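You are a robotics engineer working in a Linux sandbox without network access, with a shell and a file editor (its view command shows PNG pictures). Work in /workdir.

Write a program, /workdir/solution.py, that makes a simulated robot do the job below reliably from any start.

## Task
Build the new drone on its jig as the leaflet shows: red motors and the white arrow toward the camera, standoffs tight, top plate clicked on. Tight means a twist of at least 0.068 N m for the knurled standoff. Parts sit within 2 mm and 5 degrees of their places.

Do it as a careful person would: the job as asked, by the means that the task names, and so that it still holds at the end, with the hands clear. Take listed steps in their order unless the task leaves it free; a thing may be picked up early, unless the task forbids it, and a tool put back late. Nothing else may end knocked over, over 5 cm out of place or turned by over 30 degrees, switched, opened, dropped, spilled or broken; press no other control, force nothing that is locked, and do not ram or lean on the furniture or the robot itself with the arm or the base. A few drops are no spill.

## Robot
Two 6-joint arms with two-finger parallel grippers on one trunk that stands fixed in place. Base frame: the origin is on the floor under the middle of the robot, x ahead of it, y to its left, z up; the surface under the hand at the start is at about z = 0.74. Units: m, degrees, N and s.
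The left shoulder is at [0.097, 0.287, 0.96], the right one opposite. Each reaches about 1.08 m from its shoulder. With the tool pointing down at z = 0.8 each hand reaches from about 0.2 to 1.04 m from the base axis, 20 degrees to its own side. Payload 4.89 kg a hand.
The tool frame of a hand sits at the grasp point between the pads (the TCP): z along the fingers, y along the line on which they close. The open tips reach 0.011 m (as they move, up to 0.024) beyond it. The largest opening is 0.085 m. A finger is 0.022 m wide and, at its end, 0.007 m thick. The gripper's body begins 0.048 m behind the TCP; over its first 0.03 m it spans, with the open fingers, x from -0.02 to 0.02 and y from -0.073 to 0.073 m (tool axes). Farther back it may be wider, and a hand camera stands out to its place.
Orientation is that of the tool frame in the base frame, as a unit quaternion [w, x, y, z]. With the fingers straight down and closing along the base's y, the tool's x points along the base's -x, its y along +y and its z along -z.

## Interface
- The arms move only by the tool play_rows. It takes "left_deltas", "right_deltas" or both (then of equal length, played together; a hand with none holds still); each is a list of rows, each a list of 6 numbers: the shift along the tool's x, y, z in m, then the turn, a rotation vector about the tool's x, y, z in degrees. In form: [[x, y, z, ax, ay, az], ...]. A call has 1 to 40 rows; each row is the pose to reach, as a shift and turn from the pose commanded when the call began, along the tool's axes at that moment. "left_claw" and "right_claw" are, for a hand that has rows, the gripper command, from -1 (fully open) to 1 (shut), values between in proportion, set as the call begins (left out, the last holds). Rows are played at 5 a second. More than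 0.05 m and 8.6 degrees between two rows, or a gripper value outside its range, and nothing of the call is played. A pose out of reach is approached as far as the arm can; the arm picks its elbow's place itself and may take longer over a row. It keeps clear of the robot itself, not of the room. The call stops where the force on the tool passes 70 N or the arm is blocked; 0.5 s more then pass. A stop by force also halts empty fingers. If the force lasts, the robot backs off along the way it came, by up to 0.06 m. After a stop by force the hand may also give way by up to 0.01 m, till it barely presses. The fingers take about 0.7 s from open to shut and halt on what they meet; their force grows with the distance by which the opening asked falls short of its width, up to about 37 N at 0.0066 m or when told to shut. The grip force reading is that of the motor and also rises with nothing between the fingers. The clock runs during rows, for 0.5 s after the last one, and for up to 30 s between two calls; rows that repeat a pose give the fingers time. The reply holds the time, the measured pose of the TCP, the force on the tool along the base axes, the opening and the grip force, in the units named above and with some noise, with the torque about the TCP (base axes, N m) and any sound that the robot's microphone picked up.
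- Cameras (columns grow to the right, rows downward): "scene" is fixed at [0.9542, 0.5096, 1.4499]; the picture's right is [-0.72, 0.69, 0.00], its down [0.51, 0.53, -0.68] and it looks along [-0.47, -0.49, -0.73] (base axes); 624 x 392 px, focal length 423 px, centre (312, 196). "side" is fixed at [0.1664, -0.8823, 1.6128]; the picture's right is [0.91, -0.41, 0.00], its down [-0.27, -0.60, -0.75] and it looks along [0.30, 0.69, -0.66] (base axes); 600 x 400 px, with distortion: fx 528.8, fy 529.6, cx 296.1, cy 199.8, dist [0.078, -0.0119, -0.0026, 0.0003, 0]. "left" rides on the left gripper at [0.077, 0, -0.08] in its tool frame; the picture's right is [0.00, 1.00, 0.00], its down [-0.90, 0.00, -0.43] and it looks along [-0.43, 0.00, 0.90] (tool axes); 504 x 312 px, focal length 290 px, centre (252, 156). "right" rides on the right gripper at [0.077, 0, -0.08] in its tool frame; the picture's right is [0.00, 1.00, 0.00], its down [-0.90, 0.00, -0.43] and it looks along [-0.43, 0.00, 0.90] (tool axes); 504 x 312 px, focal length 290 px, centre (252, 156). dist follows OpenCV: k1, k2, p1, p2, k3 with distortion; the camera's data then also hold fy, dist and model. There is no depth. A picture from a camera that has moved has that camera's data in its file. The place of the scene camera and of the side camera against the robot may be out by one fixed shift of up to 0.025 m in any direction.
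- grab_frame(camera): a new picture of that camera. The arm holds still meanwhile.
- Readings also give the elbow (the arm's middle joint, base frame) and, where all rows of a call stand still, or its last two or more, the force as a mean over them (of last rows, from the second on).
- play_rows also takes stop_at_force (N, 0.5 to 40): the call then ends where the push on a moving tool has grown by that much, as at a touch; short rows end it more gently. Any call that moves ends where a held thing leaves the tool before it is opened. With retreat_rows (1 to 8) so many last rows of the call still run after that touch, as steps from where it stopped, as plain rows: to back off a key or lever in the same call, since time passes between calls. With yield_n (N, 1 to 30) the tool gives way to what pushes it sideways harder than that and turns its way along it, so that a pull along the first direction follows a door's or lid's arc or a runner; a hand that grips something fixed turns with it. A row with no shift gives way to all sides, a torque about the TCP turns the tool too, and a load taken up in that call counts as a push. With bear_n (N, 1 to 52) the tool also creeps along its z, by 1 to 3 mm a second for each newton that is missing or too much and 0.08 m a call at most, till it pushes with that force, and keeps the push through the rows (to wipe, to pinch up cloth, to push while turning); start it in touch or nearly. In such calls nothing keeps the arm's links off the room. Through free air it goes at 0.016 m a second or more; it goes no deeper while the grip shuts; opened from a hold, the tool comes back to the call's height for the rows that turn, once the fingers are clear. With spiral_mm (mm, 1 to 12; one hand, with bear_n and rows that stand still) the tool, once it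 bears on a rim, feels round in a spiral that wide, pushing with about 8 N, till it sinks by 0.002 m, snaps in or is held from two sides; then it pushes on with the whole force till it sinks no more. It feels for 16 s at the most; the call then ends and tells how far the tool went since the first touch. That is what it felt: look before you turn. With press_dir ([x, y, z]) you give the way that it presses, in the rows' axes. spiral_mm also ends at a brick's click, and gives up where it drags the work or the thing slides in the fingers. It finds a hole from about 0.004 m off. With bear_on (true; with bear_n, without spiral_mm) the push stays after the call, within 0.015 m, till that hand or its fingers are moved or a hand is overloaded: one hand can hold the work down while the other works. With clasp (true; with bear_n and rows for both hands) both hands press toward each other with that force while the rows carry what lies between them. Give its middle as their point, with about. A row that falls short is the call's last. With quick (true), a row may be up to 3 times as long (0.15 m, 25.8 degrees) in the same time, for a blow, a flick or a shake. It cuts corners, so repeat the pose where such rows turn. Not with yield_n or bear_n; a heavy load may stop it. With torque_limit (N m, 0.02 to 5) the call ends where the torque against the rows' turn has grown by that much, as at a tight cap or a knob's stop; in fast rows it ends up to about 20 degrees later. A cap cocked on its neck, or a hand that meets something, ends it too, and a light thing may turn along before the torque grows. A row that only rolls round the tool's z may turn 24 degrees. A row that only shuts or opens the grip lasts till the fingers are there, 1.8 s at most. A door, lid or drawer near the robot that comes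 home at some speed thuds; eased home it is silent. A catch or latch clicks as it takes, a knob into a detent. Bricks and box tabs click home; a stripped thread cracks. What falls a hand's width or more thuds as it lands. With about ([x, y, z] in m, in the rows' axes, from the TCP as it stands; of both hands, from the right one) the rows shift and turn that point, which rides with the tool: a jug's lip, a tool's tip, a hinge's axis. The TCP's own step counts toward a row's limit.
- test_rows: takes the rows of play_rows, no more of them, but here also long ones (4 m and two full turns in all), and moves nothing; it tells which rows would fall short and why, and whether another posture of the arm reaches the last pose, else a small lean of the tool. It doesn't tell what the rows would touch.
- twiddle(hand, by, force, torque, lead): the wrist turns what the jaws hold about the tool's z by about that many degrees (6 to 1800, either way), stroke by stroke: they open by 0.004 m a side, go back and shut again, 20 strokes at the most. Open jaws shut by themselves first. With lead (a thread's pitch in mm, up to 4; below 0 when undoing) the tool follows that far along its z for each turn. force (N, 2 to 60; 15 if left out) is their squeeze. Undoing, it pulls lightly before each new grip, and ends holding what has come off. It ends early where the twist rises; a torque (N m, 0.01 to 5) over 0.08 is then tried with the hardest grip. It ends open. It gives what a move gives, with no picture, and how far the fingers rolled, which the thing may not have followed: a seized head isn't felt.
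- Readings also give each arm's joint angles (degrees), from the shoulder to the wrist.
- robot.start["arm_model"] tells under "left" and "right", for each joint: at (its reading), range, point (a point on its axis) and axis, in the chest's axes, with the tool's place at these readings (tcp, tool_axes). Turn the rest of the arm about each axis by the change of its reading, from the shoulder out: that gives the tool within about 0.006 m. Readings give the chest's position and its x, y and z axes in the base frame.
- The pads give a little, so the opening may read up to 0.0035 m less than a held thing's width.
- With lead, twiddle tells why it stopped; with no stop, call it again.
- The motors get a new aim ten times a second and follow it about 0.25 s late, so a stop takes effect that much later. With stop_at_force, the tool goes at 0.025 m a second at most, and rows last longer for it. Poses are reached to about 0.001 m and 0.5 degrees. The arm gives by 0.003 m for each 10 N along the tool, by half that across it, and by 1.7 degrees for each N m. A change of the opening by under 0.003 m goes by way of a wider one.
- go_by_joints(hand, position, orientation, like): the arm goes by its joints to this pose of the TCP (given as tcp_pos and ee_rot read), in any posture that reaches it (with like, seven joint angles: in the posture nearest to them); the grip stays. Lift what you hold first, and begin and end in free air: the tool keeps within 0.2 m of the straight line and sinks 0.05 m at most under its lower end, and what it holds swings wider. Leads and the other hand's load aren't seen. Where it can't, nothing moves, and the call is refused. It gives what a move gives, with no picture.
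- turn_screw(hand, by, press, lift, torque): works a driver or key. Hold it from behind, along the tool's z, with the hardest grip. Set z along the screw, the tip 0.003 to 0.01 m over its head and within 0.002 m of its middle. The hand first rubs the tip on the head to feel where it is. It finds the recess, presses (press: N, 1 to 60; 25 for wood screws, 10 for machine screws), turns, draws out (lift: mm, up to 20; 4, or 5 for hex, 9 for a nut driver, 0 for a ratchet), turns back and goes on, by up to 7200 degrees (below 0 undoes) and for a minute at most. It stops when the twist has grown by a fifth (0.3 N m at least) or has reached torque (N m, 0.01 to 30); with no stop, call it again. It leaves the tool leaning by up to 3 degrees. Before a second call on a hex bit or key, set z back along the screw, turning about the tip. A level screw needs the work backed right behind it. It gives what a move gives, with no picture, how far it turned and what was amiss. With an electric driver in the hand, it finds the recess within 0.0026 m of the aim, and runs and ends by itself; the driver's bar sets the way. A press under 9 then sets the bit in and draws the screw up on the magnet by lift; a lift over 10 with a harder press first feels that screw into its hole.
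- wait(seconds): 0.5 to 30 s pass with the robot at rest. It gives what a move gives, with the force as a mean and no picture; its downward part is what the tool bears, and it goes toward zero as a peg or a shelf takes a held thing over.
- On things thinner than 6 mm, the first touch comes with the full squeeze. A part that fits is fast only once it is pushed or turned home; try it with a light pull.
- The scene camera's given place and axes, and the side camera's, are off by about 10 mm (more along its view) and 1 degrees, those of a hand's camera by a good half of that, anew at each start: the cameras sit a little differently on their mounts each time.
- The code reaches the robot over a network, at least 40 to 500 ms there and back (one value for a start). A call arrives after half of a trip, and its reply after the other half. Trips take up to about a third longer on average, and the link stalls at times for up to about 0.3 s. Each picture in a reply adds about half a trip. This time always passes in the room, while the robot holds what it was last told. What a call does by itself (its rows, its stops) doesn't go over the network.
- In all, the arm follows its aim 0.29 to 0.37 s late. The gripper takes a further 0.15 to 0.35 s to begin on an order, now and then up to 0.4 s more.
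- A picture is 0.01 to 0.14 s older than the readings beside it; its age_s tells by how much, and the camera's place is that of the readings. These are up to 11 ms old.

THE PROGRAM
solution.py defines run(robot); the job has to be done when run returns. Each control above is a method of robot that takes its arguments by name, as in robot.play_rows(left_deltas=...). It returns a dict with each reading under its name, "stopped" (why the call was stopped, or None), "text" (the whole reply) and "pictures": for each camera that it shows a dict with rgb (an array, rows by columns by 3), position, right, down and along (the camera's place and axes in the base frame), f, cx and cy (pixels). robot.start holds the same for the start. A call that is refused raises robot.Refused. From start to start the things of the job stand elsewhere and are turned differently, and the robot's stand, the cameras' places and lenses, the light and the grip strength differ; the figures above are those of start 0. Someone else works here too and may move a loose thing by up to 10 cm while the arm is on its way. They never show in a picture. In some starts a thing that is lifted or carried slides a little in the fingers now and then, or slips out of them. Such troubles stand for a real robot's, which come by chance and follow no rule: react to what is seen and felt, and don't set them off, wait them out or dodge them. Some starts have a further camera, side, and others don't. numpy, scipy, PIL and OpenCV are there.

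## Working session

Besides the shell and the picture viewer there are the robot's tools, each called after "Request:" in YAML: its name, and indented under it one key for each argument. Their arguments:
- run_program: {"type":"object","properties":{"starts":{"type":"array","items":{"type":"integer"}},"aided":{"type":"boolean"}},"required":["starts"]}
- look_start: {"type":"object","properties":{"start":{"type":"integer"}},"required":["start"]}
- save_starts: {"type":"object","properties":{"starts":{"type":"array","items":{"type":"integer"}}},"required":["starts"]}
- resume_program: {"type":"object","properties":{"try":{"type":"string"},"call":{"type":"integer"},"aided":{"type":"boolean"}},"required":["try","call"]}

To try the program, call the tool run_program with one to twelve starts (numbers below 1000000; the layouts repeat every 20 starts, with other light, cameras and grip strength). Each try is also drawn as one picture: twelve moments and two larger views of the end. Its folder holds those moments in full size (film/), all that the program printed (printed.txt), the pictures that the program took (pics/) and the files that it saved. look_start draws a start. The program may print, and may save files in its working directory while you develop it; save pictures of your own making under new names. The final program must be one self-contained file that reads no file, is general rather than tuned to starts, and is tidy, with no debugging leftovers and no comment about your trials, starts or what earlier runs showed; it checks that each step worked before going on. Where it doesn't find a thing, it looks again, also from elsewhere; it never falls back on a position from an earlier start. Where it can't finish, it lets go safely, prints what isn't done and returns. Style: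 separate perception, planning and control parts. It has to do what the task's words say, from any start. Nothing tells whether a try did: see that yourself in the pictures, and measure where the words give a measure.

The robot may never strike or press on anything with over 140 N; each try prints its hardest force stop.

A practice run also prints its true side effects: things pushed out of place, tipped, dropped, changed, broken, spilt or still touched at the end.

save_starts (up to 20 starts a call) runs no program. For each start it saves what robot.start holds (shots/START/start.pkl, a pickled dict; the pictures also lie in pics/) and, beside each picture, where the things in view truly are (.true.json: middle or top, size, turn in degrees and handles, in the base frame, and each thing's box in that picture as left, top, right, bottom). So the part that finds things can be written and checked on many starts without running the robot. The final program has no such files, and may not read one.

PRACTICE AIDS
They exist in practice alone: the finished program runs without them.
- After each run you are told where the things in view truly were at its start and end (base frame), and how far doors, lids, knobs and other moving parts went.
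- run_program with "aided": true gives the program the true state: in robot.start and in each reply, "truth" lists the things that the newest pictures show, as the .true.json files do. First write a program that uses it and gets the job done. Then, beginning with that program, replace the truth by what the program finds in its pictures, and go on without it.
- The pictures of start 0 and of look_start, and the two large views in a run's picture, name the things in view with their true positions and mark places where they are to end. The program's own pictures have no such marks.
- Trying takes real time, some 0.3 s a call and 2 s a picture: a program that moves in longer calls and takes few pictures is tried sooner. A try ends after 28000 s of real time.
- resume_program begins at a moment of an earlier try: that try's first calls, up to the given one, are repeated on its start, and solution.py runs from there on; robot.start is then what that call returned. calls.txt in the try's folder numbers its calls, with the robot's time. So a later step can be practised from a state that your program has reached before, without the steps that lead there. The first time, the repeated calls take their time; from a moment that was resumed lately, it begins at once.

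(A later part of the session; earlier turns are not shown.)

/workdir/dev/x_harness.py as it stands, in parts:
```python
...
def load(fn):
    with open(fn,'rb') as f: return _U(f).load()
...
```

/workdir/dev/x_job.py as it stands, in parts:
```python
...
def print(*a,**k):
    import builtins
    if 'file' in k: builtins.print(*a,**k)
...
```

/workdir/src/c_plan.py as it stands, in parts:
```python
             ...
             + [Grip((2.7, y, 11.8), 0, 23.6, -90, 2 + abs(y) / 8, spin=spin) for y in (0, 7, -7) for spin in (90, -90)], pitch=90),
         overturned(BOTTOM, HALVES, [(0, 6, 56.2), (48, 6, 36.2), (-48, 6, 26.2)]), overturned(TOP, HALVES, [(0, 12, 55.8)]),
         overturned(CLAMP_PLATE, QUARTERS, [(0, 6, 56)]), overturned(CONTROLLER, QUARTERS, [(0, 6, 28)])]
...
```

```bash
cd /workdir; cat src/b_jig.py src/d_control.py src/c_kin.py
```

```text
def agreement(shape, pose, views, others=()):
    """The share of the shape's edges in sight that the pictures bear out, and how many are in sight."""
    found = [edge_equations(shape, pose, view, 2, others) for view in views]
    offsets, weights = (np.concatenate([f[k] for f in found]) for k in (3, 4))
    return float(np.mean(np.minimum(weights * 4, 1) * robust(offsets, 1.4))) if len(offsets) else 0.0, len(offsets)


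# For each colour: ranges of hue (degrees), each with the least saturation and brightness.
COLOURS = {"red": [(335, 14, 0.4, 30)], "blue": [(205, 260, 0.36, 20)], "lime": [(66, 100, 0.45, 50)],
           "brass": [(39, 68, 0.42, 50), (33, 39, 0.58, 60)], "orange": [(18, 42, 0.58, 60)]}


def round_kernel(size):
    return cv2.getStructuringElement(cv2.MORPH_ELLIPSE, (int(size) | 1,) * 2)


def colour_mask(view, colour):
    """The pixels of a colour. The purple spacers are joined into one patch, white is white on green, plain is any bare face but wood."""
    picture, per_mm = view.balanced, view.f / (view.camera[2, 3] - TABLE)
    hsv = cv2.cvtColor(picture, cv2.COLOR_RGB2HSV)
    red, green, blue = cv2.split(picture)
    if colour == "purple":
        purple = np.minimum(red + 12, blue) - green
        dots = (purple - cv2.GaussianBlur(np.maximum(purple, 0), (0, 0), 4 * per_mm) > 6) & (purple > 9)
        dots &= green < cv2.GaussianBlur(green, (0, 0), 4 * per_mm) - 10
        return cv2.dilate(dots.astype(np.uint8), round_kernel(24 * per_mm))
    if colour == "plain":
        smooth = np.log(cv2.GaussianBlur(cv2.medianBlur(view.rgb, 5).astype(np.float32), (0, 0), 0.8) + 25)
        slope = np.linalg.norm(np.dstack(slopes_of(smooth)), axis=2)
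        return cv2.morphologyEx(((slope < 0.04) & (blue > 0.85 * red)).astype(np.uint8), cv2.MORPH_OPEN, round_kernel(11 * per_mm))
    if colour == "white":
        least = picture.min(2)
        bright = cv2.morphologyEx(least, cv2.MORPH_TOPHAT, round_kernel(15 * per_mm)) > 0.3 * least
        return (bright & (hsv[..., 1] < 0.2) & (cv2.GaussianBlur(green - red, (0, 0), 7 * per_mm) > 5)).astype(np.uint8)
    mask = np.any([((hsv[..., 0] - low) % 360 < (high - low) % 360) & (hsv[..., 1:] > least).all(-1)
                   for low, high, *least in COLOURS[colour]], axis=0).astype(np.uint8)
    if colour != "brass":
        mask = cv2.morphologyEx(mask, cv2.MORPH_CLOSE, round_kernel(7 * per_mm))
    mask = cv2.drawContours(mask, cv2.findContours(mask, cv2.RETR_EXTERNAL, cv2.CHAIN_APPROX_SIMPLE)[0], -1, 1, -1)
    return cv2.morphologyEx(mask, cv2.MORPH_OPEN, round_kernel(3 * per_mm))


def spots(view, colour, z, least, most, paired=False):
    """The middles of the whole patches of a colour, taken to lie at height z, with an area (mm2) in the given range.

    With paired, a long patch is taken for two that touch.
    """
    count, labels, stats, _ = cv2.connectedComponentsWithStats(colour_mask(view, colour))
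    points = []
    for label, (left, top, width, height, _) in zip(range(1, count), stats[1:]):
        if min(left, top) == 0 or (view.size == (left + width, top + height)).any():
            continue
        pixels = np.argwhere(labels[top:top + height, left:left + width] == label)[:, ::-1] + (left, top)
        depth = apply(inverse(view.camera), view.on_level(pixels.mean(0), z))[2]
        pixel_area, patches = depth * abs(depth) / view.f ** 2, [pixels]
        if paired and len(pixels) * pixel_area > 2.5 * least:
            ways, sizes, _ = np.linalg.svd(pixels - pixels.mean(0), full_matrices=False)
            patches = [pixels[ways[:, 0] < 0], pixels[ways[:, 0] >= 0]] if sizes[0] > 1.7 * sizes[1] else patches
        points += [view.on_level(patch.mean(0), z) for patch in patches if least < len(patch) * pixel_area < most]
    return points


def find_jig(view):
    """The jig's pose from its green cradle and its two red ones, or None."""
    best, best_score = None, 0.4
    reds, greens = spots(view, "red", TABLE + 27, 250, 2000), spots(view, "lime", TABLE + 27, 250, 2000)
    for (left, right), green in itertools.product(itertools.permutations(reds, 2), greens):
        across = left - right
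        pose = frame((left + right) / 2 * (1, 1, 0) + UP * TABLE, np.degrees(np.arctan2(-across[0], across[1])))
        pose = pose @ frame((79, 0, 0))
        if abs(np.linalg.norm(across) - 158) < 15 and np.linalg.norm(apply(pose, (-69, 0, 27)) - green) < 12:
            pose = fit_pose(JIG, pose, [view], (7, 5, 3, 2), firmness=(30, 30, 30, 1, 1, 10))
            score, _ = agreement(JIG, pose, [view])
            if score > best_score:
                best, best_score = frame(pose[:3, 3], yaw_of(pose)), score
    return best


def jig_as_seen(jig, view):
    """Where the jig seems to be in a view whose camera may sit well off its place; None if that is unclear."""
    shifts = np.array(list(itertools.product(range(-20, 21, 10), range(-20, 21, 10), (-15, 0, 15)))) @ view.camera[:3, :3].T
    index, world, *_ = visible_edges(JIG, jig, view)
    tangents = np.cross(JIG.rows[index, 3:6], JIG.rows[index, 6:9]) @ jig[:3, :3].T
    matched, _ = view.quick_look(world + shifts[:, None], tangents)
    for start in [jig] + [shifted(jig, shift) for shift in shifts[np.argsort(-matched)[:5]]]:
        pose = fit_pose(JIG, start, [view], (10, 7, 5, 3, 2), firmness=(20, 20, 20, 1, 1, 2))
        if agreement(JIG, pose, [view])[0] > 0.62:
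            return pose
    return None


def calibrate(jig, views):
    """Fits the jig's pose and the cameras' mounts together. Returns the jig's pose."""
    mounts = list({id(view.mount): view.mount for view in views}.values())
    hints = [jig_as_seen(jig, view) for view in views]
    slack = np.r_[100, 100, 100, 0.02, 0.02, 100, np.tile([10, 10, 10, 1, 1, 1], len(mounts))]
    for reach in (0, 3, 2, 2, 2):
        rows, offsets, weights = [], [], []
        for view, hint in zip(views, hints):
            seen = jig if reach else hint
            if seen is None:
                continue
            _, world, gain, offset, weight = edge_equations(JIG, seen, view, reach or 2)
            offset = offset + dot(gain, world - apply(jig @ inverse(seen), world))
            row, camera = np.zeros((len(world), len(slack))), view.camera
            own, first = -pose_rows(world, gain, camera[:3, 3]), 6 + 6 * mounts.index(view.mount)
            row[:, :6] = pose_rows(world, gain, jig[:3, 3])
            row[:, first:first + 6] = np.c_[own[:, :3] @ camera[:3, :3], own[:, 3:] @ camera[:3, :3]]
            rows, offsets, weights = rows + [row], offsets + [offset], weights + [weight]
        rows, offsets, weights = (np.concatenate(part) for part in (rows, offsets, weights))
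        step = np.zeros(len(slack))
        for scale in (2, 1, 0.7) if reach else (30, 8, 4, 2, 1):
            weighted = rows.T * (weights * robust(offsets - rows @ step, scale))
            step = np.linalg.solve(weighted @ rows + np.diag(slack ** -2), weighted @ offsets)
        jig = frame(jig[:3, 3] + step[:3], yaw_of(jig) + step[5])
        for mount, change in zip(mounts, step[6:].reshape(-1, 6)):
            mount.pose = mount.pose @ screw(change[:3], change[3:])
    return jig


def balance_colours(jig, views):
    """Sets the gains of the views' camera so that the jig's white block comes out grey."""
    points = apply(jig, [(x, y, SEAT) for x in range(-12, 13, 4) for y in range(-12, 13, 4)])
    pixels = [np.round(view.project(points[view.shows(points)])).astype(int) for view in views]
    colours = np.vstack([view.rgb[p[:, 1], p[:, 0]] for view, p in zip(views, pixels)]).astype(float)
    colours = colours[colours.max(1) < 250]
    if len(colours) > 20:
        white = np.median(colours, axis=0)
        views[0].mount.gains = white.mean() / white


def find_holders(jig, views):
    """Those of the jig's holders that the pictures show beside it."""
    return [Thing(shape, jig) for shape in HOLDERS if agreement(shape, jig, views)[0] > 0.2]


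def find_slopes(views, table):
    """Leaflets and other tall printed things, as boards fitted to features seen in two pictures."""
    sift, matcher, points = cv2.SIFT_create(contrastThreshold=0.02), cv2.BFMatcher(), [np.zeros((0, 3))]
    features = [(view, *sift.detectAndCompute(cv2.cvtColor(view.rgb, cv2.COLOR_RGB2GRAY), None)) for view in views]
    for (one, keys_one, looks_one), (two, keys_two, looks_two) in itertools.combinations(features, 2):
        start, base = one.camera[:3, 3], (two.camera - one.camera)[:3, 3]
        if min(len(keys_one), len(keys_two)) < 2 or not 50 < np.linalg.norm(base) < 280:
            continue
        pairs = [m for m, n in matcher.knnMatch(looks_one, looks_two, k=2) if m.distance < 0.75 * n.distance]
        a = unit(one.rays(np.reshape([keys_one[m.queryIdx].pt for m in pairs], (-1, 2))))
        b = unit(two.rays(np.reshape([keys_two[m.trainIdx].pt for m in pairs], (-1, 2))))
        normal = np.cross(a, b)
        depth = dot(np.cross(base, b), normal) / np.maximum(dot(normal, normal), 1e-9)
        sound = (np.abs(unit(normal) @ base) < 1.5) & (dot(normal, normal) > 0.02) & (depth > 100)
        points.append((start + a * depth[:, None])[sound])
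    points = np.vstack(points)
    points = np.unique(points[(points[:, 2] > table + 45) & (points[:, 2] < table + 260)].round(), axis=0)
    boards, chance = [], np.random.default_rng(0)
    while len(points) >= 25:
        trios = points[chance.integers(len(points), size=(1500, 3))]
        normals = unit(np.cross(trios[:, 1] - trios[:, 0], trios[:, 2] - trios[:, 0]))
        near = np.abs(normals @ points.T - dot(normals, trios[:, 0])[:, None]) < 2
        near &= (np.abs(np.abs(normals[:, 2]) - 0.5) < 0.12)[:, None]
        inside = near[near.sum(1).argmax()]
        if inside.sum() < 25:
            break
        boards.append(board_through(points[inside], views, table))
        points = points[boards[-1].distance(points) > 12]
    return boards


def board_through(points, views, table):
    """A leaning board on the table through these points, wide enough for any place where a leaflet's sides may be."""
    middle = points.mean(0)
    normal = np.linalg.svd(points - middle, full_matrices=False)[2][2]
    normal = normal * np.sign(normal[2])
    along = unit(np.cross(UP, normal))
    rise = np.cross(normal, along)
    pose = frame(middle - rise * (middle[2] - table) / rise[2])
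    pose[:3, :3] = np.c_[along, rise, normal]
    low, high = np.percentile((points - middle) @ along, (1, 99))
    play = max(LEAFLET_WIDTH - (high - low), 0) / 2 + 5
    middles = (low + high) / 2 + np.arange(-play, play)
    sides = np.array([[(x + side * LEAFLET_WIDTH / 2, y, 0) for side in (-1, 1) for y in range(15, 200, 6)] for x in middles])
    matched, seen = sum(view.quick_look(apply(pose, sides), rise) for view in views)
    scores = matched / (seen + 20)
    first, last = middles[scores > scores.max() - 0.2][[0, -1]]
    board = Block((first + last) / 2, 150, LEAFLET_WIDTH + last - first + 8, 300, -40, 0, edges="")
    return Thing(Shape("leaflet", [board], skin_spacing=20), pose)


# ======================================================================================
# Control
# ======================================================================================
TWIST, THREAD_PITCH = 0.075, 0.5


class Trouble(Exception):
    """A step did not go as planned."""


class Link:
    """The robot's calls, the newest readings, and the sounds heard."""

    def __init__(self, robot):
        self.robot, self.readings, self.sounds = robot, robot.start, []

    @property
    def time(self):
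        return self.readings["time"]

    def call(self, name, **arguments):
        try:
            reply = getattr(self.robot, name)(**arguments)
        except self.robot.Refused as refusal:
            raise Trouble(f"{name} was refused: {refusal}")
        if "time" in reply:
            self.readings = reply
        self.sounds += [line for line in reply["text"].splitlines() if line.startswith("heard")]
        return reply


class Hand:
    """One arm with its gripper and camera."""

    def __init__(self, link, side):
        self.link, self.side = link, side
        self.arm = Kinematics(link.readings["arm_model"][side], link.readings, self.pose)
        self.mount = Mount()
        self.load = None

    def reading(self, name):
        return np.array(self.link.readings[f"{self.side}_{name}"], float)

    @property
    def pose(self):
        pose = frame(self.reading("tcp_pos") * 1000)
        pose[:3, :3] = Rotation.from_quat(np.roll(self.reading("ee_rot"), -1)).as_matrix()
        return pose

    @property
    def width(self):
        return float(self.reading("width")) * 1000

    @property
    def holds(self):
        return self.load is not None and self.width > self.load.width * 0.6

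    def play(self, poses, opening=None, **options):
        """Leads the tool through the poses. Returns the reply of the last call made."""
        if opening is not None:
            options[f"{self.side}_claw"] = claw_command(opening)
        start = self.pose
        while True:
            steps = [inverse(start) @ pose for pose in poses[:40]]
            turns = [turn_of(step) for step in steps]
            count = next((k for k, turn in enumerate(turns) if np.linalg.norm(turn) > 165), len(steps))
            rows = [[*(step[:3, 3] / 1000), *turn] for step, turn in zip(steps[:count], turns)]
            reply = self.link.call("play_rows", **{f"{self.side}_deltas": np.round(rows, 6).tolist()}, **options)
            start, poses = poses[count - 1], poses[count:]
            if reply["stopped"] or not poses:
                return reply

    def travel(self, waypoints, opening=None, settle=0, step=45):
        """Goes through free air along straight lines, turning the way that the wrist's range allows."""
        poses = self.arm.path([self.pose] + list(waypoints), step)
        reply = self.play(poses + poses[-1:] * settle, opening)
        if reply["stopped"] or gap(self.pose, poses[-1])[0] > 14:
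            raise Trouble(f"the {self.side} hand stopped on its way: {reply['stopped'] or 'out of reach'}")

    def risen(self, height):
        """The pose this much higher, or as high as the arm reaches."""
        poses = (raised(self.pose, max(height, 0) * share) for share in (1, 0.8, 0.6, 0.4, 0.2))
        return next((pose for pose in poses if self.arm.solve(pose, 2) is not None), self.pose)

    def settle(self, goal, point=(0, 0, 0), within=0.5, tries=6):
        """Corrects the tool's pose by its readings till a point that rides with it is at its goal. Returns the miss."""
        for attempt in range(tries + 1):
            miss = apply(goal, point) - apply(self.pose, point)
            turn = turn_of(goal @ inverse(self.pose))
            if attempt == tries or (np.linalg.norm(miss * (1, 1, 0.6)) < within + 0.08 * attempt and np.linalg.norm(turn) < 0.7):
                return miss
            pose = turned_about(self.pose, apply(self.pose, point), turn * (np.linalg.norm(turn) > 0.55))
            self.play([shifted(pose, miss * (1.0 if np.linalg.norm(miss) > 1.5 else 0.65))])

    def feel(self, shift, force=3.0, step=1.0, **options):
        """Moves slowly by a shift (base axes) till it meets something. Returns whether it did."""
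        count = max(1, int(np.ceil(np.linalg.norm(shift) / step)))
        poses = [shifted(self.pose, np.multiply(shift, k / count)) for k in range(1, count + 1)]
        return bool(self.play(poses, stop_at_force=force, **options)["stopped"])

    def hold(self, opening=None, rows=2, **options):
        return self.play([self.pose] * rows, opening, **options)

    def press(self, force, shift=(0, 0, 0), **options):
        """Bears down with a force, while it moves sideways by a shift."""
        down = -UP @ self.pose[:3, :3]
        poses = [shifted(self.pose, np.multiply(shift, share)) for share in (0.5, 1, 1, 1)]
        self.play(poses, bear_n=force, press_dir=down.tolist(), **options)

    def roll(self, angle, twist):
        """Turns slowly about the tool's axis till the twist has grown by this much. Returns whether it did."""
        poses = [self.pose @ frame(yaw=turn) for turn in np.arange(1.5, angle, 1.5)]
        return "torque" in (self.play(poses, torque_limit=twist)["stopped"] or "")

    def tighten(self):
        """Runs down the standoff between the open fingers, till slow strokes with the hardest grip meet the twist and more."""
        for _ in range(4):
            reply = self.link.call("twiddle", hand=self.side, by=1800, force=15, torque=TWIST + 0.01, lead=THREAD_PITCH)
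            if "on nothing" in (reply["stopped"] or ""):
                raise Trouble("the standoff has left the fingers")
            home, opening = self.pose, self.width
            back = next((turn for turn in (40, 80) if all(self.arm.solve(home @ frame(yaw=end - turn), 3) is not None for end in (0, 80))), 0)
            self.travel([home @ frame(yaw=-back)])
            self.settle(home @ frame(yaw=-back), tries=2)
            self.hold(0)
            tight = self.roll(45, TWIST)
            if tight:
                self.roll(36, 1.6 * TWIST)
            self.hold(opening)
            self.travel([home])
            if tight:
                return
            self.settle(home, tries=2)
        raise Trouble("the standoff does not get tight")

    def view(self):
        picture = self.link.call("grab_frame", camera=self.side)["pictures"][self.side]
        return View(picture, self.pose, self.mount, self.width)


def claw_command(opening):
    return float(np.clip(1 - opening / 42.5, -1, 1))


# ======================================================================================
# Planning
# ======================================================================================
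DOWN = frame(pitch=180)


class Kinematics:
    """An arm's joints, from the model that the robot gives."""

    def __init__(self, model, readings, tool):
        chest, axes = np.array(readings["chest position"]), np.array(readings["chest axes"])
        used = np.linalg.norm(model["axis"], axis=1) > 0.5
        self.rest, self.limits = np.array(model["at"])[used], np.array(model["range"])[used]
        self.points = (np.array(model["point"])[used] @ axes + chest) * 1000
        self.axes = unit(np.array(model["axis"])[used] @ axes)
        self.tool = tool

    def forward(self, joints):
        """The tool's pose, and a point and the direction of each joint's axis."""
        chain, points, axes = np.eye(4), [], []
        for point, axis, change in zip(self.points, self.axes, np.radians(joints - self.rest)):
            points.append(apply(chain, point))
            axes.append(chain[:3, :3] @ axis)
            step = np.eye(4)
            step[:3, :3] = cv2.Rodrigues(axis * change)[0]
            step[:3, 3] = point - step[:3, :3] @ point
            chain = chain @ step
        return chain @ self.tool, np.array(points), np.array(axes)

    def solve(self, pose, margin=0.0):
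        """The joint angles that reach the pose in the arm's usual posture, or None."""
        def bearing(tool):
            return np.degrees(np.arctan2(*(tool[:2, 3] - self.points[0, :2])[::-1]))

        joints, swing = self.rest.copy(), wrap(bearing(pose) - bearing(self.tool))
        joints[0] += swing * self.axes[0, 2]
        joints[-1] += wrap(yaw_of(pose) - yaw_of(self.tool) - swing) * self.axes[-1, 2]
        for _ in range(25):
            tool, points, axes = self.forward(joints)
            error = np.r_[(pose - tool)[:3, 3] / 300, cv2.Rodrigues(pose[:3, :3] @ tool[:3, :3].T)[0].ravel()]
            if np.abs(error).max() < 1e-4:
                joints[-1] = wrap(joints[-1])
                inside = (joints > self.limits[:, 0] + margin) & (joints < self.limits[:, 1] - margin)
                return joints if inside.all() else None
            slopes = np.c_[np.cross(axes, tool[:3, 3] - points) / 300, axes].T
            step = np.linalg.solve(slopes.T @ slopes + 1e-5 * np.eye(6), slopes.T @ error)
            joints += np.degrees(step * min(1, 0.4 / np.abs(step).max()))
        return None

    def path(self, waypoints, step):
        """Rows along straight lines between the waypoints, within the limits of one row."""
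        poses = []
        for a, b in zip(waypoints, waypoints[1:]):
            if max(gap(a, b)) < 1e-3:
                continue
            start, end = self.solve(a, -3), self.solve(b, -3)
            if start is None or end is None:
                raise Trouble("a pose is out of the arm's reach")
            shares = np.linspace(0, 1, 13)
            turning = [a] + [self.forward(start + (end - start) * share)[0] for share in shares[1:-1]] + [b]
            turn = max(gap(p, q)[1] for p, q in zip(turning, turning[1:])) * 12
            count = int(max(1, np.ceil(gap(a, b)[0] / step), np.ceil(turn / 8.3)))
            for share in np.arange(1, count + 1) / count:
                pose = self.forward(start + (end - start) * share)[0] if share < 1 else b.copy()
                pose[:3, 3] = a[:3, 3] + (b - a)[:3, 3] * share
                poses.append(pose)
        return poses or list(waypoints[-1:])


def looking_at(point, distance, yaw, slant, mount=NOMINAL_MOUNT):
    """The tool pose whose camera sees the point from this distance, slant degrees off plumb."""
    tool = frame(yaw=yaw) @ frame(pitch=25.5 - slant) @ DOWN
    camera = tool @ mount
    return shifted(tool, np.asarray(point) - distance * camera[:3, 2] - camera[:3, 3])
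```

```bash
cd /workdir; cat dev/x_harness.py dev/x_job.py dev/x_drop.py dev/off.py dev/t49.py dev/build.py dev/mock.py dev/u.py dev/sm.sh
```

```text
import pickle, json, time, os, glob, traceback
np.set_printoptions(suppress=True, linewidth=200)
import warnings; warnings.filterwarnings('ignore','Gimbal')
def ps(T): return str(np.round(T[:3,3],2))+str(np.round(Rotation.from_matrix(T[:3,:3]).as_euler('ZYX',degrees=True),2))
LOG=open('log.txt','w')
def log(*a): print(*a,file=LOG,flush=True)
class Logged:
    def __init__(s,robot,n=0): s.robot,s.start,s.Refused,s.n,s.views=robot,robot.start,robot.Refused,n,[]
    def __getattr__(s,name):
        def f(**a):
            if getattr(s,'__dict__').get('t',0)>3200: raise RuntimeError('dev time guard')
            try: r=getattr(s.robot,name)(**a)
            except s.Refused as e: log('REFUSED',name,e); raise
            s.n+=1; s.__dict__['t']=r.get('time',0)
            side=a.get('hand') or a.get('camera') or ('left' if 'left_deltas' in a else 'right')
            if name=='grab_frame' or 'time' not in r: log('  #%d'%s.n,name,side); return r
            o={k.replace(side+'_',''):(round(v,2) if isinstance(v,float) else v) for k,v in a.items() if 'deltas' not in k and k!='hand'}
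            first=r['text'].split('time:')[0].strip().replace('\n',' | ')
            extra=[l for l in r['text'].split('\n') if 'sound' in l.lower() or 'heard' in l.lower()]
            log('  #%d %.0fs'%(s.n,r['time']),side[0],name if name!='play_rows' else 'rows%d'%len(a[side+'_deltas']),o or '',np.round(np.array(r[side+'_tcp_pos'])*1000,1),'F',r[side+'_ft_force'],'w%.1f'%(r[side+'_width']*1000),'g%.0f'%r[side+'_gripper_force'],(r['stopped'] or '').replace('the force on the tool changed by as much as was asked; the commanded pose now lies on the row\'s line, as far along as the tool got','TOUCH').replace(' hand)',')'),first[:400],*extra,r.get('fingers rolled',''))
            return r
        return f
class _P(pickle.Pickler):
    def persistent_id(s,o):
        if isinstance(o,Logged): return 'ROBOT'
        return _G.get(id(o)) if isinstance(o,(type,Shape,Grip)) else None
class _U(pickle.Unpickler):
    def persistent_load(s,n): return eval(n)
_G={id(v):k for k,v in list(globals().items()) if isinstance(v,Shape) or (isinstance(v,type) and v.__module__==Shape.__module__)}
_G.update({id(g):'GRIPS[%s][%d]'%(_G[id(sh)],k) for sh in GRIPS for k,g in enumerate(GRIPS[sh])})
View.__getstate__=lambda s:{k:v for k,v in s.__dict__.items() if k not in('slopes','edge_maps','fingers')}|{'w':s.fingers.blocks[0].pose[1,3]}
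def _set(s,d):
    s.__dict__.update(d); s.fingers=finger_shape(round(-2*(d['w']+3.75)))
    smooth=cv2.GaussianBlur(s.rgb.astype(np.float32),(0,0),0.6); s.slopes=[cv2.Scharr(smooth,cv2.CV_32F,*o)/32 for o in((1,0),(0,1))]
View.__setstate__=_set
def dump(o,fn):
    with open(fn,'wb') as f: _P(f).dump(o)
def load(fn):
    with open(fn,'rb') as f: return _U(f).load()
def checkpoint(job,tag):
    r=job.link.readings; job.link.readings={k:v for k,v in r.items() if k!='pictures'}
    dump(job,'ck_%d_%.1f.pkl'%(ROBOT.n,r['time'])); job.link.readings=r; log('CHECKPOINT',ROBOT.n,tag)
def begin(robot):
    """None for a fresh start, else the saved job."""
    global ROBOT
    ROBOT=Logged(robot)
    if robot.start['time']<1: return None
    start=os.getcwd().split('_start')[-1]
    def miss(f):
        r=load(f).link.readings
        return max(np.abs(np.subtract(r[k],robot.start[k])).max() for k in('left_tcp_pos','right_tcp_pos'))
    fs=[f for f in glob.glob(f'/workdir/runs/*_start{start}/ck_*.pkl') if abs(float(f[:-4].split('_')[-1])/robot.start['time']-1)<0.15]
    c=sorted((miss(f)>0.0006,round(abs(float(f[:-4].split('_')[-1])-robot.start['time'])/5),-os.path.getmtime(f),f) for f in fs)
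    f=c[0][-1]; log('match',miss(f),robot.start['time'])
    job=load(f); ROBOT.n=int(f.split('_')[-2]); job.link.readings=robot.start; log('RESUMED',f); return job
_view=Hand.view
def _saved_view(s,*a,**k):
    v=_view(s,*a,**k); os.makedirs('v',exist_ok=True); dump(v,'v/%03d.pkl'%ROBOT.n); return v
Hand.view=_saved_view
def _wrap(cls,name,after=None,before=None):
    f=getattr(cls,name)
    def g(s,*a,**k):
        c=before(s,*a,**k) if before else None
        r=f(s,*a,**k)
        if after: after(s,r,c,*a,**k)
        return r
    setattr(cls,name,g)
def _rel(T): return ps(inverse(JOB.scene.jig)@T)
def _tip(L,p): return np.round(np.r_[apply(p@inverse(L.first),L.pivot)-L.pivot,turn_of(p@inverse(L.first))],1)
_wrap(Scene,'measure',lambda s,r,c,t,V:log('measure',t.shape.name,c,'->',r,_rel(t.pose),[round(agreement(t.shape,t.pose,[v],s.things(t))[0],2) for v in V]),lambda s,t,V:_rel(t.pose))
_wrap(Scene,'track_frame',lambda s,r,c,V:log('frame',*[_rel(t.pose) for t in s.built if t.shape in(BOTTOM,CLAMP_PLATE)]))
_wrap(Scene,'add_found',lambda s,r,c,sh,V:[log('found',t.shape.name,_rel(t.pose),'%.2f'%t.score) for t in s.loose[c:]],lambda s,sh,V:len(s.loose))
def _li(s,r,c,shape,pose,view,w): s.first=pose=inverse(view.tool)@pose; log('load',shape.name,ps(pose),'pin',_tip(s,s.pose),'%.2f'%s.score,'free',_tip(s,s.unpinned))
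_wrap(Load,'__init__',_li)
def _lf(s,r,c,view):
    sc,f=s.fit(s.unpinned,view.in_hand()); log('follow',s.shape.name,'SLID' if c is not s.unpinned else '','pin',_tip(s,s.pose),'%.2f'%agreement(s.shape,s.pose,[view.in_hand()])[0],'free',_tip(s,f),'%.2f'%sc,'' if r else 'False')
_wrap(Load,'follow',_lf,lambda s,v:s.unpinned)
_AIM=[None]
def _m(h,r,c,*a,**k):
    if _AIM[0] and h.load: st,g=_AIM[0]; log('   miss',np.round(apply(h.pose@h.load.pose,st.key)-apply(g,st.key),1))
for _n in('settle','feel','press'): _wrap(Hand,_n,_m)
_wrap(Job,'seat',lambda s,r,c,*a:_AIM.__setitem__(0,None),lambda s,h,st,g:(log('SEAT',st.shape.name,_rel(g)),_AIM.__setitem__(0,(st,g))))
_wrap(Job,'recover',None,lambda s:(log('RECOVER'),_AIM.__setitem__(0,None)))
_wrap(Job,'take',None,lambda s,m:log('TAKE',m.hand.side,m.thing.shape.name,_rel(m.thing.pose),'grip',ps(m.grip.pose),'to',m.goal is not None and _rel(m.goal)))
_wrap(Job,'search',None,lambda s,sh:log('SEARCH',sh.name,s.scene.last_seen.get(sh)))
_wrap(Job,'tell_ends',lambda s,r,c,*a:log('ENDS',r))
_wrap(Job,'check',lambda s,r,c,h,st,p:log('CHECK',st.shape.name,r,np.round(st.error(s.scene,p.pose),2)))
_wrap(Hand,'tighten',lambda s,r,c:log('TIGHT','%.0fs'%(s.link.time-c)),lambda s:s.link.time)
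_wrap(Hand,'roll',lambda s,r,c,*a:log('ROLL',a,r,round(-wrap(yaw_of(s.pose)-c)),'g',s.reading('gripper_force')),lambda s,*a:yaw_of(s.pose))
_eb=end_unevenness
def end_unevenness(*a): r=_eb(*a); log('end',r); return r
_T=Trouble.__init__
def _ti(s,*a): log('TROUBLE',*a); _T(s,*a)
Trouble.__init__=_ti
def print(*a,**k):
    import builtins
    if 'file' in k: builtins.print(*a,**k)
def run(robot):
    global JOB
    JOB=job=begin(robot)
    try:
        if job is None:
            JOB=job=Job(ROBOT); job.survey(); log('jig',ps(job.scene.jig),[t.shape.name for t in job.scene.fixed],'MISSING',[s.name for s in COUNTS if job.scene.missing(s)>0])
            job.link.call('wait',seconds=0.5); checkpoint(job,'survey')
        while len(job.scene.built)<len(STEPS):
            t=time.process_time(); ok=job.carry_out(STEPS[len(job.scene.built)]); log('STEP',len(job.scene.built),ok,'cpu %.0f'%(time.process_time()-t))
            if not ok: break
            job.link.call('wait',seconds=0.5); checkpoint(job,'step')
        if 'extra' in globals(): extra(job)
        job.finish(); log('END',len(job.scene.built))
    except Exception: log(traceback.format_exc()); log('END crash')
# practice of the recovery: the hand lets go at random moments of a carry
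_RNG=np.random.default_rng(int(os.getcwd().split('_start')[-1]) if '_start' in os.getcwd() else 1); _DROPS=[0]
_go=Job.go
def _go_drop(s,hand,goal,opening=None):
    if hand.load and _DROPS[0]<DROP_MAX and _RNG.random()<DROP_P.get(hand.load.shape,0.3):
        route=s.route(hand,goal,opening)
        if route:
            _DROPS[0]+=1; poses=hand.arm.path([hand.pose]+route,25); poses+=poses[-1:]*3; k=int(_RNG.integers(1,len(poses)-2))
            hand.play(poses[:k]); hand.play(poses[k:k+3],hand.width+25); hand.hold(0)
            log('FORCED DROP',hand.load.shape.name,k,len(poses),_rel(hand.pose@hand.load.pose)); raise Trouble('forced drop')
    return _go(s,hand,goal,opening)
Job.go=_go_drop
DROP_MAX,DROP_P=4,{STANDOFF:0.1,CONTROLLER:0.4,TOP:0.4}
import sys,glob,pickle,json,time
sys.path.insert(0,'/workdir/dev')
import build
exec(build.source())
from u import grid
np.set_printoptions(suppress=True,linewidth=200)
def ps(T): return str(np.round(T[:3,3],2))+str(np.round(Rotation.from_matrix(T[:3,:3]).as_euler('ZYX',degrees=True),2))
def truth(i): return json.load(open(f'/workdir/shots/{i%20}/pics/000_scene.true.json'))['things']
def survey(i):
    f=sorted(glob.glob(f'/workdir/runs/*_start{i}/survey.pkl'))
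    if not f: return None
    _,J,out=pickle.load(open(f[-1],'rb')); m={'left':Mount(),'right':Mount()}; V=[]
    for side,tag,rgb,tool,T,w in out:
        v=View(dict(rgb=rgb,f=289.5,cx=252.,cy=156.),tool,m[side],w); v.tag,v.side=tag,side; V.append(v)
    return frame(J),m,V
def overlay(items,v,s=3,pad=12,crop=True):
    im=cv2.resize((255*(v.rgb/255.)**0.8).astype('uint8'),None,fx=s,fy=s,interpolation=cv2.INTER_CUBIC); P=[]
    for shape,pose in items:
        i,w,px,n,t=visible_edges(shape,pose,v); P.append(px)
        for q in px: cv2.circle(im,tuple(np.round(((q+.5)*s-.5)*16).astype(int)),12,(255,0,255),-1,cv2.LINE_AA,4)
    if not crop: return im
    px=np.vstack(P)
    if not len(px): return im[:10,:10]
    a=(np.maximum(px.min(0)-pad,0)*s).astype(int); b=((px.max(0)+pad)*s).astype(int)
    return im[a[1]:b[1],a[0]:b[0]]
def calibrated(i):
    J,m,V=survey(i); k,mp=pickle.load(open('/workdir/dev/cal.pkl','rb'))[i]
    for s in m: m[s].pose=mp[s]
    for s in m: balance_colours(k,[v for v in V if v.side==s and v.tag=='cal'])
    return k,V
HAVE=[i for i in range(20) if glob.glob(f'/workdir/runs/*_start{i}/survey.pkl')]
def crop(v,p,r=45,s=2):
    c=v.project(np.array(p,float)); return cv2.resize(cv2.getRectSubPix(np.ascontiguousarray(v.rgb),(2*r,2*r),tuple(map(float,c))),None,fx=s,fy=s,interpolation=cv2.INTER_CUBIC)
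import os
_cwd=os.getcwd(); os.chdir('/tmp'); exec(open('/workdir/dev/x_harness.py').read()); os.chdir(_cwd); ROBOT=None
def rundir(r,s=None): return glob.glob('/workdir/runs/%03d_start%s'%(r,'*' if s is None else s))[0]
def ck(r,s,n=None):
    fs=sorted(glob.glob(rundir(r,s)+'/ck_%s_*.pkl'%('*' if n is None else n)),key=os.path.getmtime); return load(fs[-1])
def views(r,s,ns=None,job=None):
    """Saved views; with job, they get its calibrated mounts."""
    out=[]
    for f in sorted(glob.glob(rundir(r,s)+'/v/*.pkl'),key=lambda f:int(os.path.basename(f)[:-4])):
        n=int(os.path.basename(f)[:-4])
        if ns is None or n in ns:
            v=load(f); v.n=n; out.append(v)
            v.side=[l for l in open(rundir(r,s)+'/log.txt') if l.startswith('  #%d grab'%n)][0].split()[-1]
            if job: v.mount=job.hands[v.side].mount
    return out
from off import *
for name,W in (('shift',SHIFTING),('raise',RAISING),('lying',LYING)):
  for w in W:
    fine=Thing(Shape('b',w.shape.blocks,skin_spacing=2),np.eye(4)); d=np.array([distance_between(Thing(finger_shape(round(g.openings[0])),g.pose),fine) for g in w.grips]+[9])
    dw=min([distance_between(Thing(WRIST,g.pose),fine) for g in w.grips]+[99])
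    print(name,w.shape.name,len(w.grips),ps(w.rest),'self %.1f wrist %.0f'%(d.min(),dw),[np.round([lowest([t]) for t in hand_things(w.rest@g.pose,g.openings[1])]) for g in w.grips] if name=='raise' else '')
import sys,glob
def source(): return ''.join(open(f).read() for f in sorted(glob.glob('/workdir/src/*.py')))
if __name__=='__main__':
    open('/workdir/solution.py','w').write(source()+''.join('\n\n'+open('/workdir/dev/'+f).read() for f in sys.argv[1:]))
# smoke test of dev hooks: a robot whose hand simply goes where it is told.  usage: mock.py FILE RUN START CALL
from off import *
job=ck(*map(int,sys.argv[2:5]))
class M:
    class Refused(Exception): pass
    def __init__(s): s.start=dict(job.link.readings); s.pic=pickle.load(open('/workdir/shots/0/start.pkl','rb'))['pictures']
    def r(s,**k): return dict(s.start,text='ok time: 1',stopped=None,pictures=s.pic,truth=truth(0))|k
    def wait(s,seconds): return s.r()
    def grab_frame(s,camera): return s.r()
    def play_rows(s,**k):
        for side,h in job.hands.items():
            if side+'_deltas' in k:
                rows=np.array(k[side+'_deltas']); assert 1<=len(rows)<=40,len(rows)
                p=h.pose@frame(rows[-1,:3]*1000); p[:3,:3]=p[:3,:3]@Rotation.from_rotvec(rows[-1,3:],degrees=True).as_matrix()
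                s.start[side+'_tcp_pos']=list(p[:3,3]/1000); s.start[side+'_ee_rot']=list(np.roll(Rotation.from_matrix(p[:3,:3]).as_quat(),1))
        return s.r(stopped='the torque grew') if 'torque_limit' in k else s.r()
    def twiddle(s,**k): return s.r(**{'fingers rolled':700.,'stopped':'the twist at the wrist rose to the torque asked for'})
os.chdir('/tmp'); ROBOT=Logged(M()); job.link.robot=ROBOT; JOB=job; import off; off.ROBOT,off.JOB=ROBOT,job
exec(open('/workdir/dev/x_job.py').read(),off.__dict__); exec(open('/workdir/dev/'+sys.argv[1]).read(),off.__dict__); extra=off.extra
extra(job)
os.system('grep -v "^  #" /tmp/log.txt | cut -c1-200 | head -22; grep -c "^  #" /tmp/log.txt')
import pickle,cv2,numpy as np,glob,json
def snap(run,n,h='right'):
    return pickle.load(open(glob.glob(f'/workdir/runs/{run}_*')[0]+f'/snap_{n}.pkl','rb'))['pictures'][h]
def grid(ims,cols,fn='/workdir/v/a.png',s=1,bgr=False):
    ims=[cv2.resize(np.ascontiguousarray(i if bgr else i[:,:,::-1]),None,fx=s,fy=s,interpolation=cv2.INTER_CUBIC) for i in ims]
    H=max(i.shape[0] for i in ims); W=max(i.shape[1] for i in ims)
    ims=[np.pad(i,((0,H-i.shape[0]),(0,W-i.shape[1]),(0,0))) for i in ims]
    while len(ims)%cols: ims.append(np.zeros_like(ims[0]))
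    cv2.imwrite(fn,np.vstack([np.hstack(ims[r:r+cols]) for r in range(0,len(ims),cols)]))
#!/bin/bash
# summary of a run: events other than plain success
for d in /workdir/runs/$1_start*; do echo "== $(basename $d) $(grep -E '^  #[0-9]+ [0-9]+s' $d/log.txt | tail -1 | awk '{print $2}') $(grep -E '^END' $d/log.txt | tr '\n' ' ') tight: $(grep ^TIGHT $d/log.txt | awk '{printf "%s ", $2}')"
grep -E '^(TROUBLE|SEARCH|ENDS|Traceback|[A-Za-z]*Error|REFUSED)|SLID|^[a-zA-QS-Z].*False|^FORCED|MISSING \[.+\]|heard: [^s]' $d/log.txt | cut -c1-${2:-170} | head -${3:-14}; done
```

```bash
cd /workdir; sed -i 's/\[(0, 6, 56.2), (48, 6, 36.2), (-48, 6, 26.2)\]/[(0, 6, 56.2), (54, 6, 36.2), (-54, 6, 26.2)]/' src/c_plan.py; cd dev; time python3 t49.py; cat t48.py t34.py t44.py; python3 -c "
import pickle
for s in (72,74,82,88): print(s,pickle.load(open(f'/tmp/ns{s}.pkl','rb')))"
```

```text
shift bottom plate 16 [0. 0. 0.][0. 0. 0.] self 4.4 wrist 25 
shift clamp plate 20 [0. 0. 0.][0. 0. 0.] self 4.4 wrist 25 
shift standoff 90 [0. 0. 0.][0. 0. 0.] self 4.6 wrist 25 
shift flight controller 20 [0. 0. 0.][0. 0. 0.] self 4.6 wrist 25 
shift top plate 20 [ 0.   0.  -0.4][0. 0. 0.] self 2.4 wrist 25 
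shift red motor arm 64 [0. 0. 0.][0. 0. 0.] self 4.5 wrist 25 
shift blue motor arm 64 [0. 0. 0.][0. 0. 0.] self 4.5 wrist 25 
raise standoff 2 [0.   0.   0.57][0. 7. 0.] self 4.6 wrist 25 [array([ 6., 27.]), array([ 6., 20.])]
raise red motor arm 3 [0.   0.   6.74][  0.   0. -28.] self 3.1 wrist 25 [array([16., 61.]), array([16., 43.]), array([13., 29.])]
raise red motor arm 3 [0.   0.   6.74][ 0.  0. 28.] self 3.1 wrist 25 [array([16., 61.]), array([16., 43.]), array([13., 29.])]
raise blue motor arm 3 [0.   0.   6.74][  0.   0. -28.] self 3.1 wrist 25 [array([16., 61.]), array([16., 43.]), array([13., 29.])]
raise blue motor arm 3 [0.   0.   6.74][ 0.  0. 28.] self 3.1 wrist 25 [array([16., 61.]), array([16., 43.]), array([13., 29.])]
raise bottom plate 1 [ 0.    0.   57.05][  0. -52.   0.] self 4.4 wrist 25 [array([92., 21.])]
raise bottom plate 1 [ 0.    0.   57.05][180.  52.   0.] self 4.4 wrist 25 [array([92., 21.])]
raise clamp plate 1 [ 0.    0.   27.57][  0. -80.   0.] self 4.5 wrist 25 [array([33., 16.])]
raise clamp plate 1 [ 0.    0.   27.57][-90.  -0.  80.] self 4.5 wrist 25 [array([33., 16.])]
raise clamp plate 1 [ 0.    0.   27.57][-180.   80.    0.] self 4.5 wrist 25 [array([33., 16.])]
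raise clamp plate 1 [ 0.    0.   27.57][ 90.   0. -80.] self 4.5 wrist 25 [array([33., 16.])]
raise top plate 1 [ 0.    0.   39.35][  0. -74.   0.] self 4.4 wrist 25 [array([45., 16.])]
raise top plate 1 [ 0.    0.   39.35][-180.   74.    0.] self 4.4 wrist 25 [array([45., 16.])]
raise flight controller 1 [0.   0.   5.85][  0. -25.   0.] self 4.7 wrist 25 [array([ 7., 51.])]
raise flight controller 1 [0.   0.   5.85][-90.   0.  25.] self 4.7 wrist 25 [array([ 7., 51.])]
raise flight controller 1 [0.   0.   5.85][180.  25.   0.] self 4.6 wrist 25 [array([ 7., 51.])]
raise flight controller 1 [0.   0.   5.85][ 90.   0. -25.] self 4.7 wrist 25 [array([ 7., 51.])]
raise flight controller 1 [ 0.    0.   14.91][180. -84. 180.] self 4.7 wrist 25 [array([ 5., 20.])]
raise flight controller 1 [ 0.    0.   14.91][-90.   0.  96.] self 4.7 wrist 25 [array([ 5., 20.])]
raise flight controller 1 [ 0.    0.   14.91][ -0.  84. 180.] self 4.6 wrist 25 [array([ 5., 20.])]
raise flight controller 1 [ 0.    0.   14.91][ 90.   0. -96.] self 4.7 wrist 25 [array([ 5., 20.])]
lying standoff 16 [0.   0.   4.65][ 0. 90.  0.] self 4.7 wrist 25 
lying bottom plate 30 [ 0.   0.  24.2][  0.   0. 180.] self 2.9 wrist 25 
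lying top plate 10 [ 0.  0. 23.][  0.   0. 180.] self 4.4 wrist 25 
lying clamp plate 20 [ 0.   0.  14.8][  0.   0. 180.] self 4.5 wrist 25 
lying flight controller 20 [ 0.   0.  10.9][  0.   0. 180.] self 4.6 wrist 25 
lying red motor arm 35 [0.   0.   6.46][  0.  -4. -90.] self 1.8 wrist 25 
lying red motor arm 35 [0.   0.   6.46][-0. -4. 90.] self 1.8 wrist 25 
lying blue motor arm 35 [0.   0.   6.46][  0.  -4. -90.] self 1.8 wrist 25 
lying blue motor arm 35 [0.   0.   6.46][-0. -4. 90.] self 1.8 wrist 25 
from off import *
out=[]
for s in (72,74,82,88):
    ns=pickle.load(open(f'/tmp/ns{s}.pkl','rb')); job=ck(23,s); V=views(23,s,ns,job)
    for v in (V[1 if s!=74 else 0],V[4 if s!=72 else 6]):
        per=v.f/(v.camera[2,3]-TABLE)
        b=cv2.GaussianBlur(cv2.medianBlur(v.rgb,5).astype(np.float32),(0,0),0.8); b=np.log(b+25)
        g=np.linalg.norm(np.dstack([cv2.Scharr(b,cv2.CV_32F,*o)/32 for o in((1,0),(0,1))]),axis=2)
        m=(g<0.04).astype(np.uint8); m2=cv2.morphologyEx(m,cv2.MORPH_OPEN,round_kernel(11*per))
        n,l=cv2.connectedComponents(m2); col=np.random.default_rng(1).integers(60,255,(n,3)); col[0]=0
        out+=[v.rgb,(col[l]+((m-m2)*40)[...,None]).astype(np.uint8)]
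grid(out,4,s=0.75)
# survey perception against the lists of earlier runs
from off import *
L=[(23,s) for s in (72,73,74,75,76,77,78,79,82,87,88,91)]+[(22,s) for s in range(60,72) if s!=62]+[(19,s) for s in (26,29,40,41,42,50,52,53,54,55,58,59)]+[(18,int(d.split('start')[-1])) for d in glob.glob('/workdir/runs/018_start*')]
for r,s in L[int(sys.argv[1])::2]:
    f=sorted(glob.glob(rundir(r,s)+'/ck_*.pkl'),key=lambda f:int(f.split('_')[-2]))[0]; job=load(f); n=int(f.split('_')[-2]); V=views(r,s,range(n),job)[1:]
    old=job.scene; sc=copy.copy(old); sc.loose=[]; sc.fixed=[t for t in old.fixed if t.shape is not CAMERA_BOX]; t0=time.time(); sc.add_found(COUNTS,V)
    bad=[(t.shape.name,ps(inverse(sc.jig)@t.pose),round(t.score,2)) for t in sc.loose if not any(o.shape is t.shape and np.linalg.norm(o.middle-t.middle)<3 and abs(tilt_of(o.pose)-tilt_of(t.pose))<4 for o in old.loose)]
    ag=[round(agreement(JIG,sc.jig,[v for v in V if v.side==side],old.loose)[0],2) for side in('left','right')]
    print(r,s,len(sc.loose),len(old.loose),len(sc.fixed),len(old.fixed),'min %.2f'%min(t.score for t in sc.loose),bad,'%.0fs'%(time.time()-t0),ag,flush=True)
from off import *
def show(m,sc): return m and (m.hand.side,ps(m.grip.pose),m.grip.width,round(room(m.thing.pose@m.grip.pose,m.grip.openings[0],sc.things(m.thing),sc.table),1),m.goal is not None and ps(inverse(sc.jig)@m.goal))
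job=ck(23,87); sc=job.scene; hands=list(job.hands.values())
b=[t for t in sc.loose if t.shape is BOTTOM][0]; b.pose=sc.jig@frame((-27.77,52.26,6.65),11.86,.47,-.38)
t0=time.time(); print(show(plan_shift(sc,hands,b,STEPS[0].goals(sc),True),sc),time.time()-t0)
job=ck(23,75); sc=job.scene; V=views(23,75,range(188,215),job); print([v.n for v in V])
sc.loose=[t for t in sc.loose if t.shape is not BOTTOM]; sc.add_found([BOTTOM],V[:3]); print([(ps(inverse(sc.jig)@t.pose),t.score) for t in sc.loose if t.shape is BOTTOM])
ims=[v.rgb for v in V[:3]]
job=ck(23,91); sc=job.scene; hands=list(job.hands.values())
b=min([t for t in sc.loose if t.shape is BLUE_ARM],key=lambda t:np.linalg.norm(apply(inverse(sc.jig),t.pose[:3,3])-(25,139,0))); b.pose=sc.jig@frame((-9.73,53.05,16.38),-.67,-11.08,137.9)
V=views(23,91,range(205,230),job); print([v.n for v in V]); ims+=[overlay([(BLUE_ARM,b.pose)],v,1,crop=False) for v in V[-3:]]
t0=time.time(); print(show(plan_shift(sc,hands,b,STEPS[3].goals(sc),True),sc),time.time()-t0)
grid(ims,3)
72 [103, 105, 107, 109, 111, 113, 116]
74 [565, 567, 569, 571, 573, 575, 578]
82 [300, 302, 304, 306, 308, 310, 312]
88 [384, 386, 388, 390, 392, 394, 397]
real	0m7.692s
user	0m7.179s
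sys	0m0.208s
```

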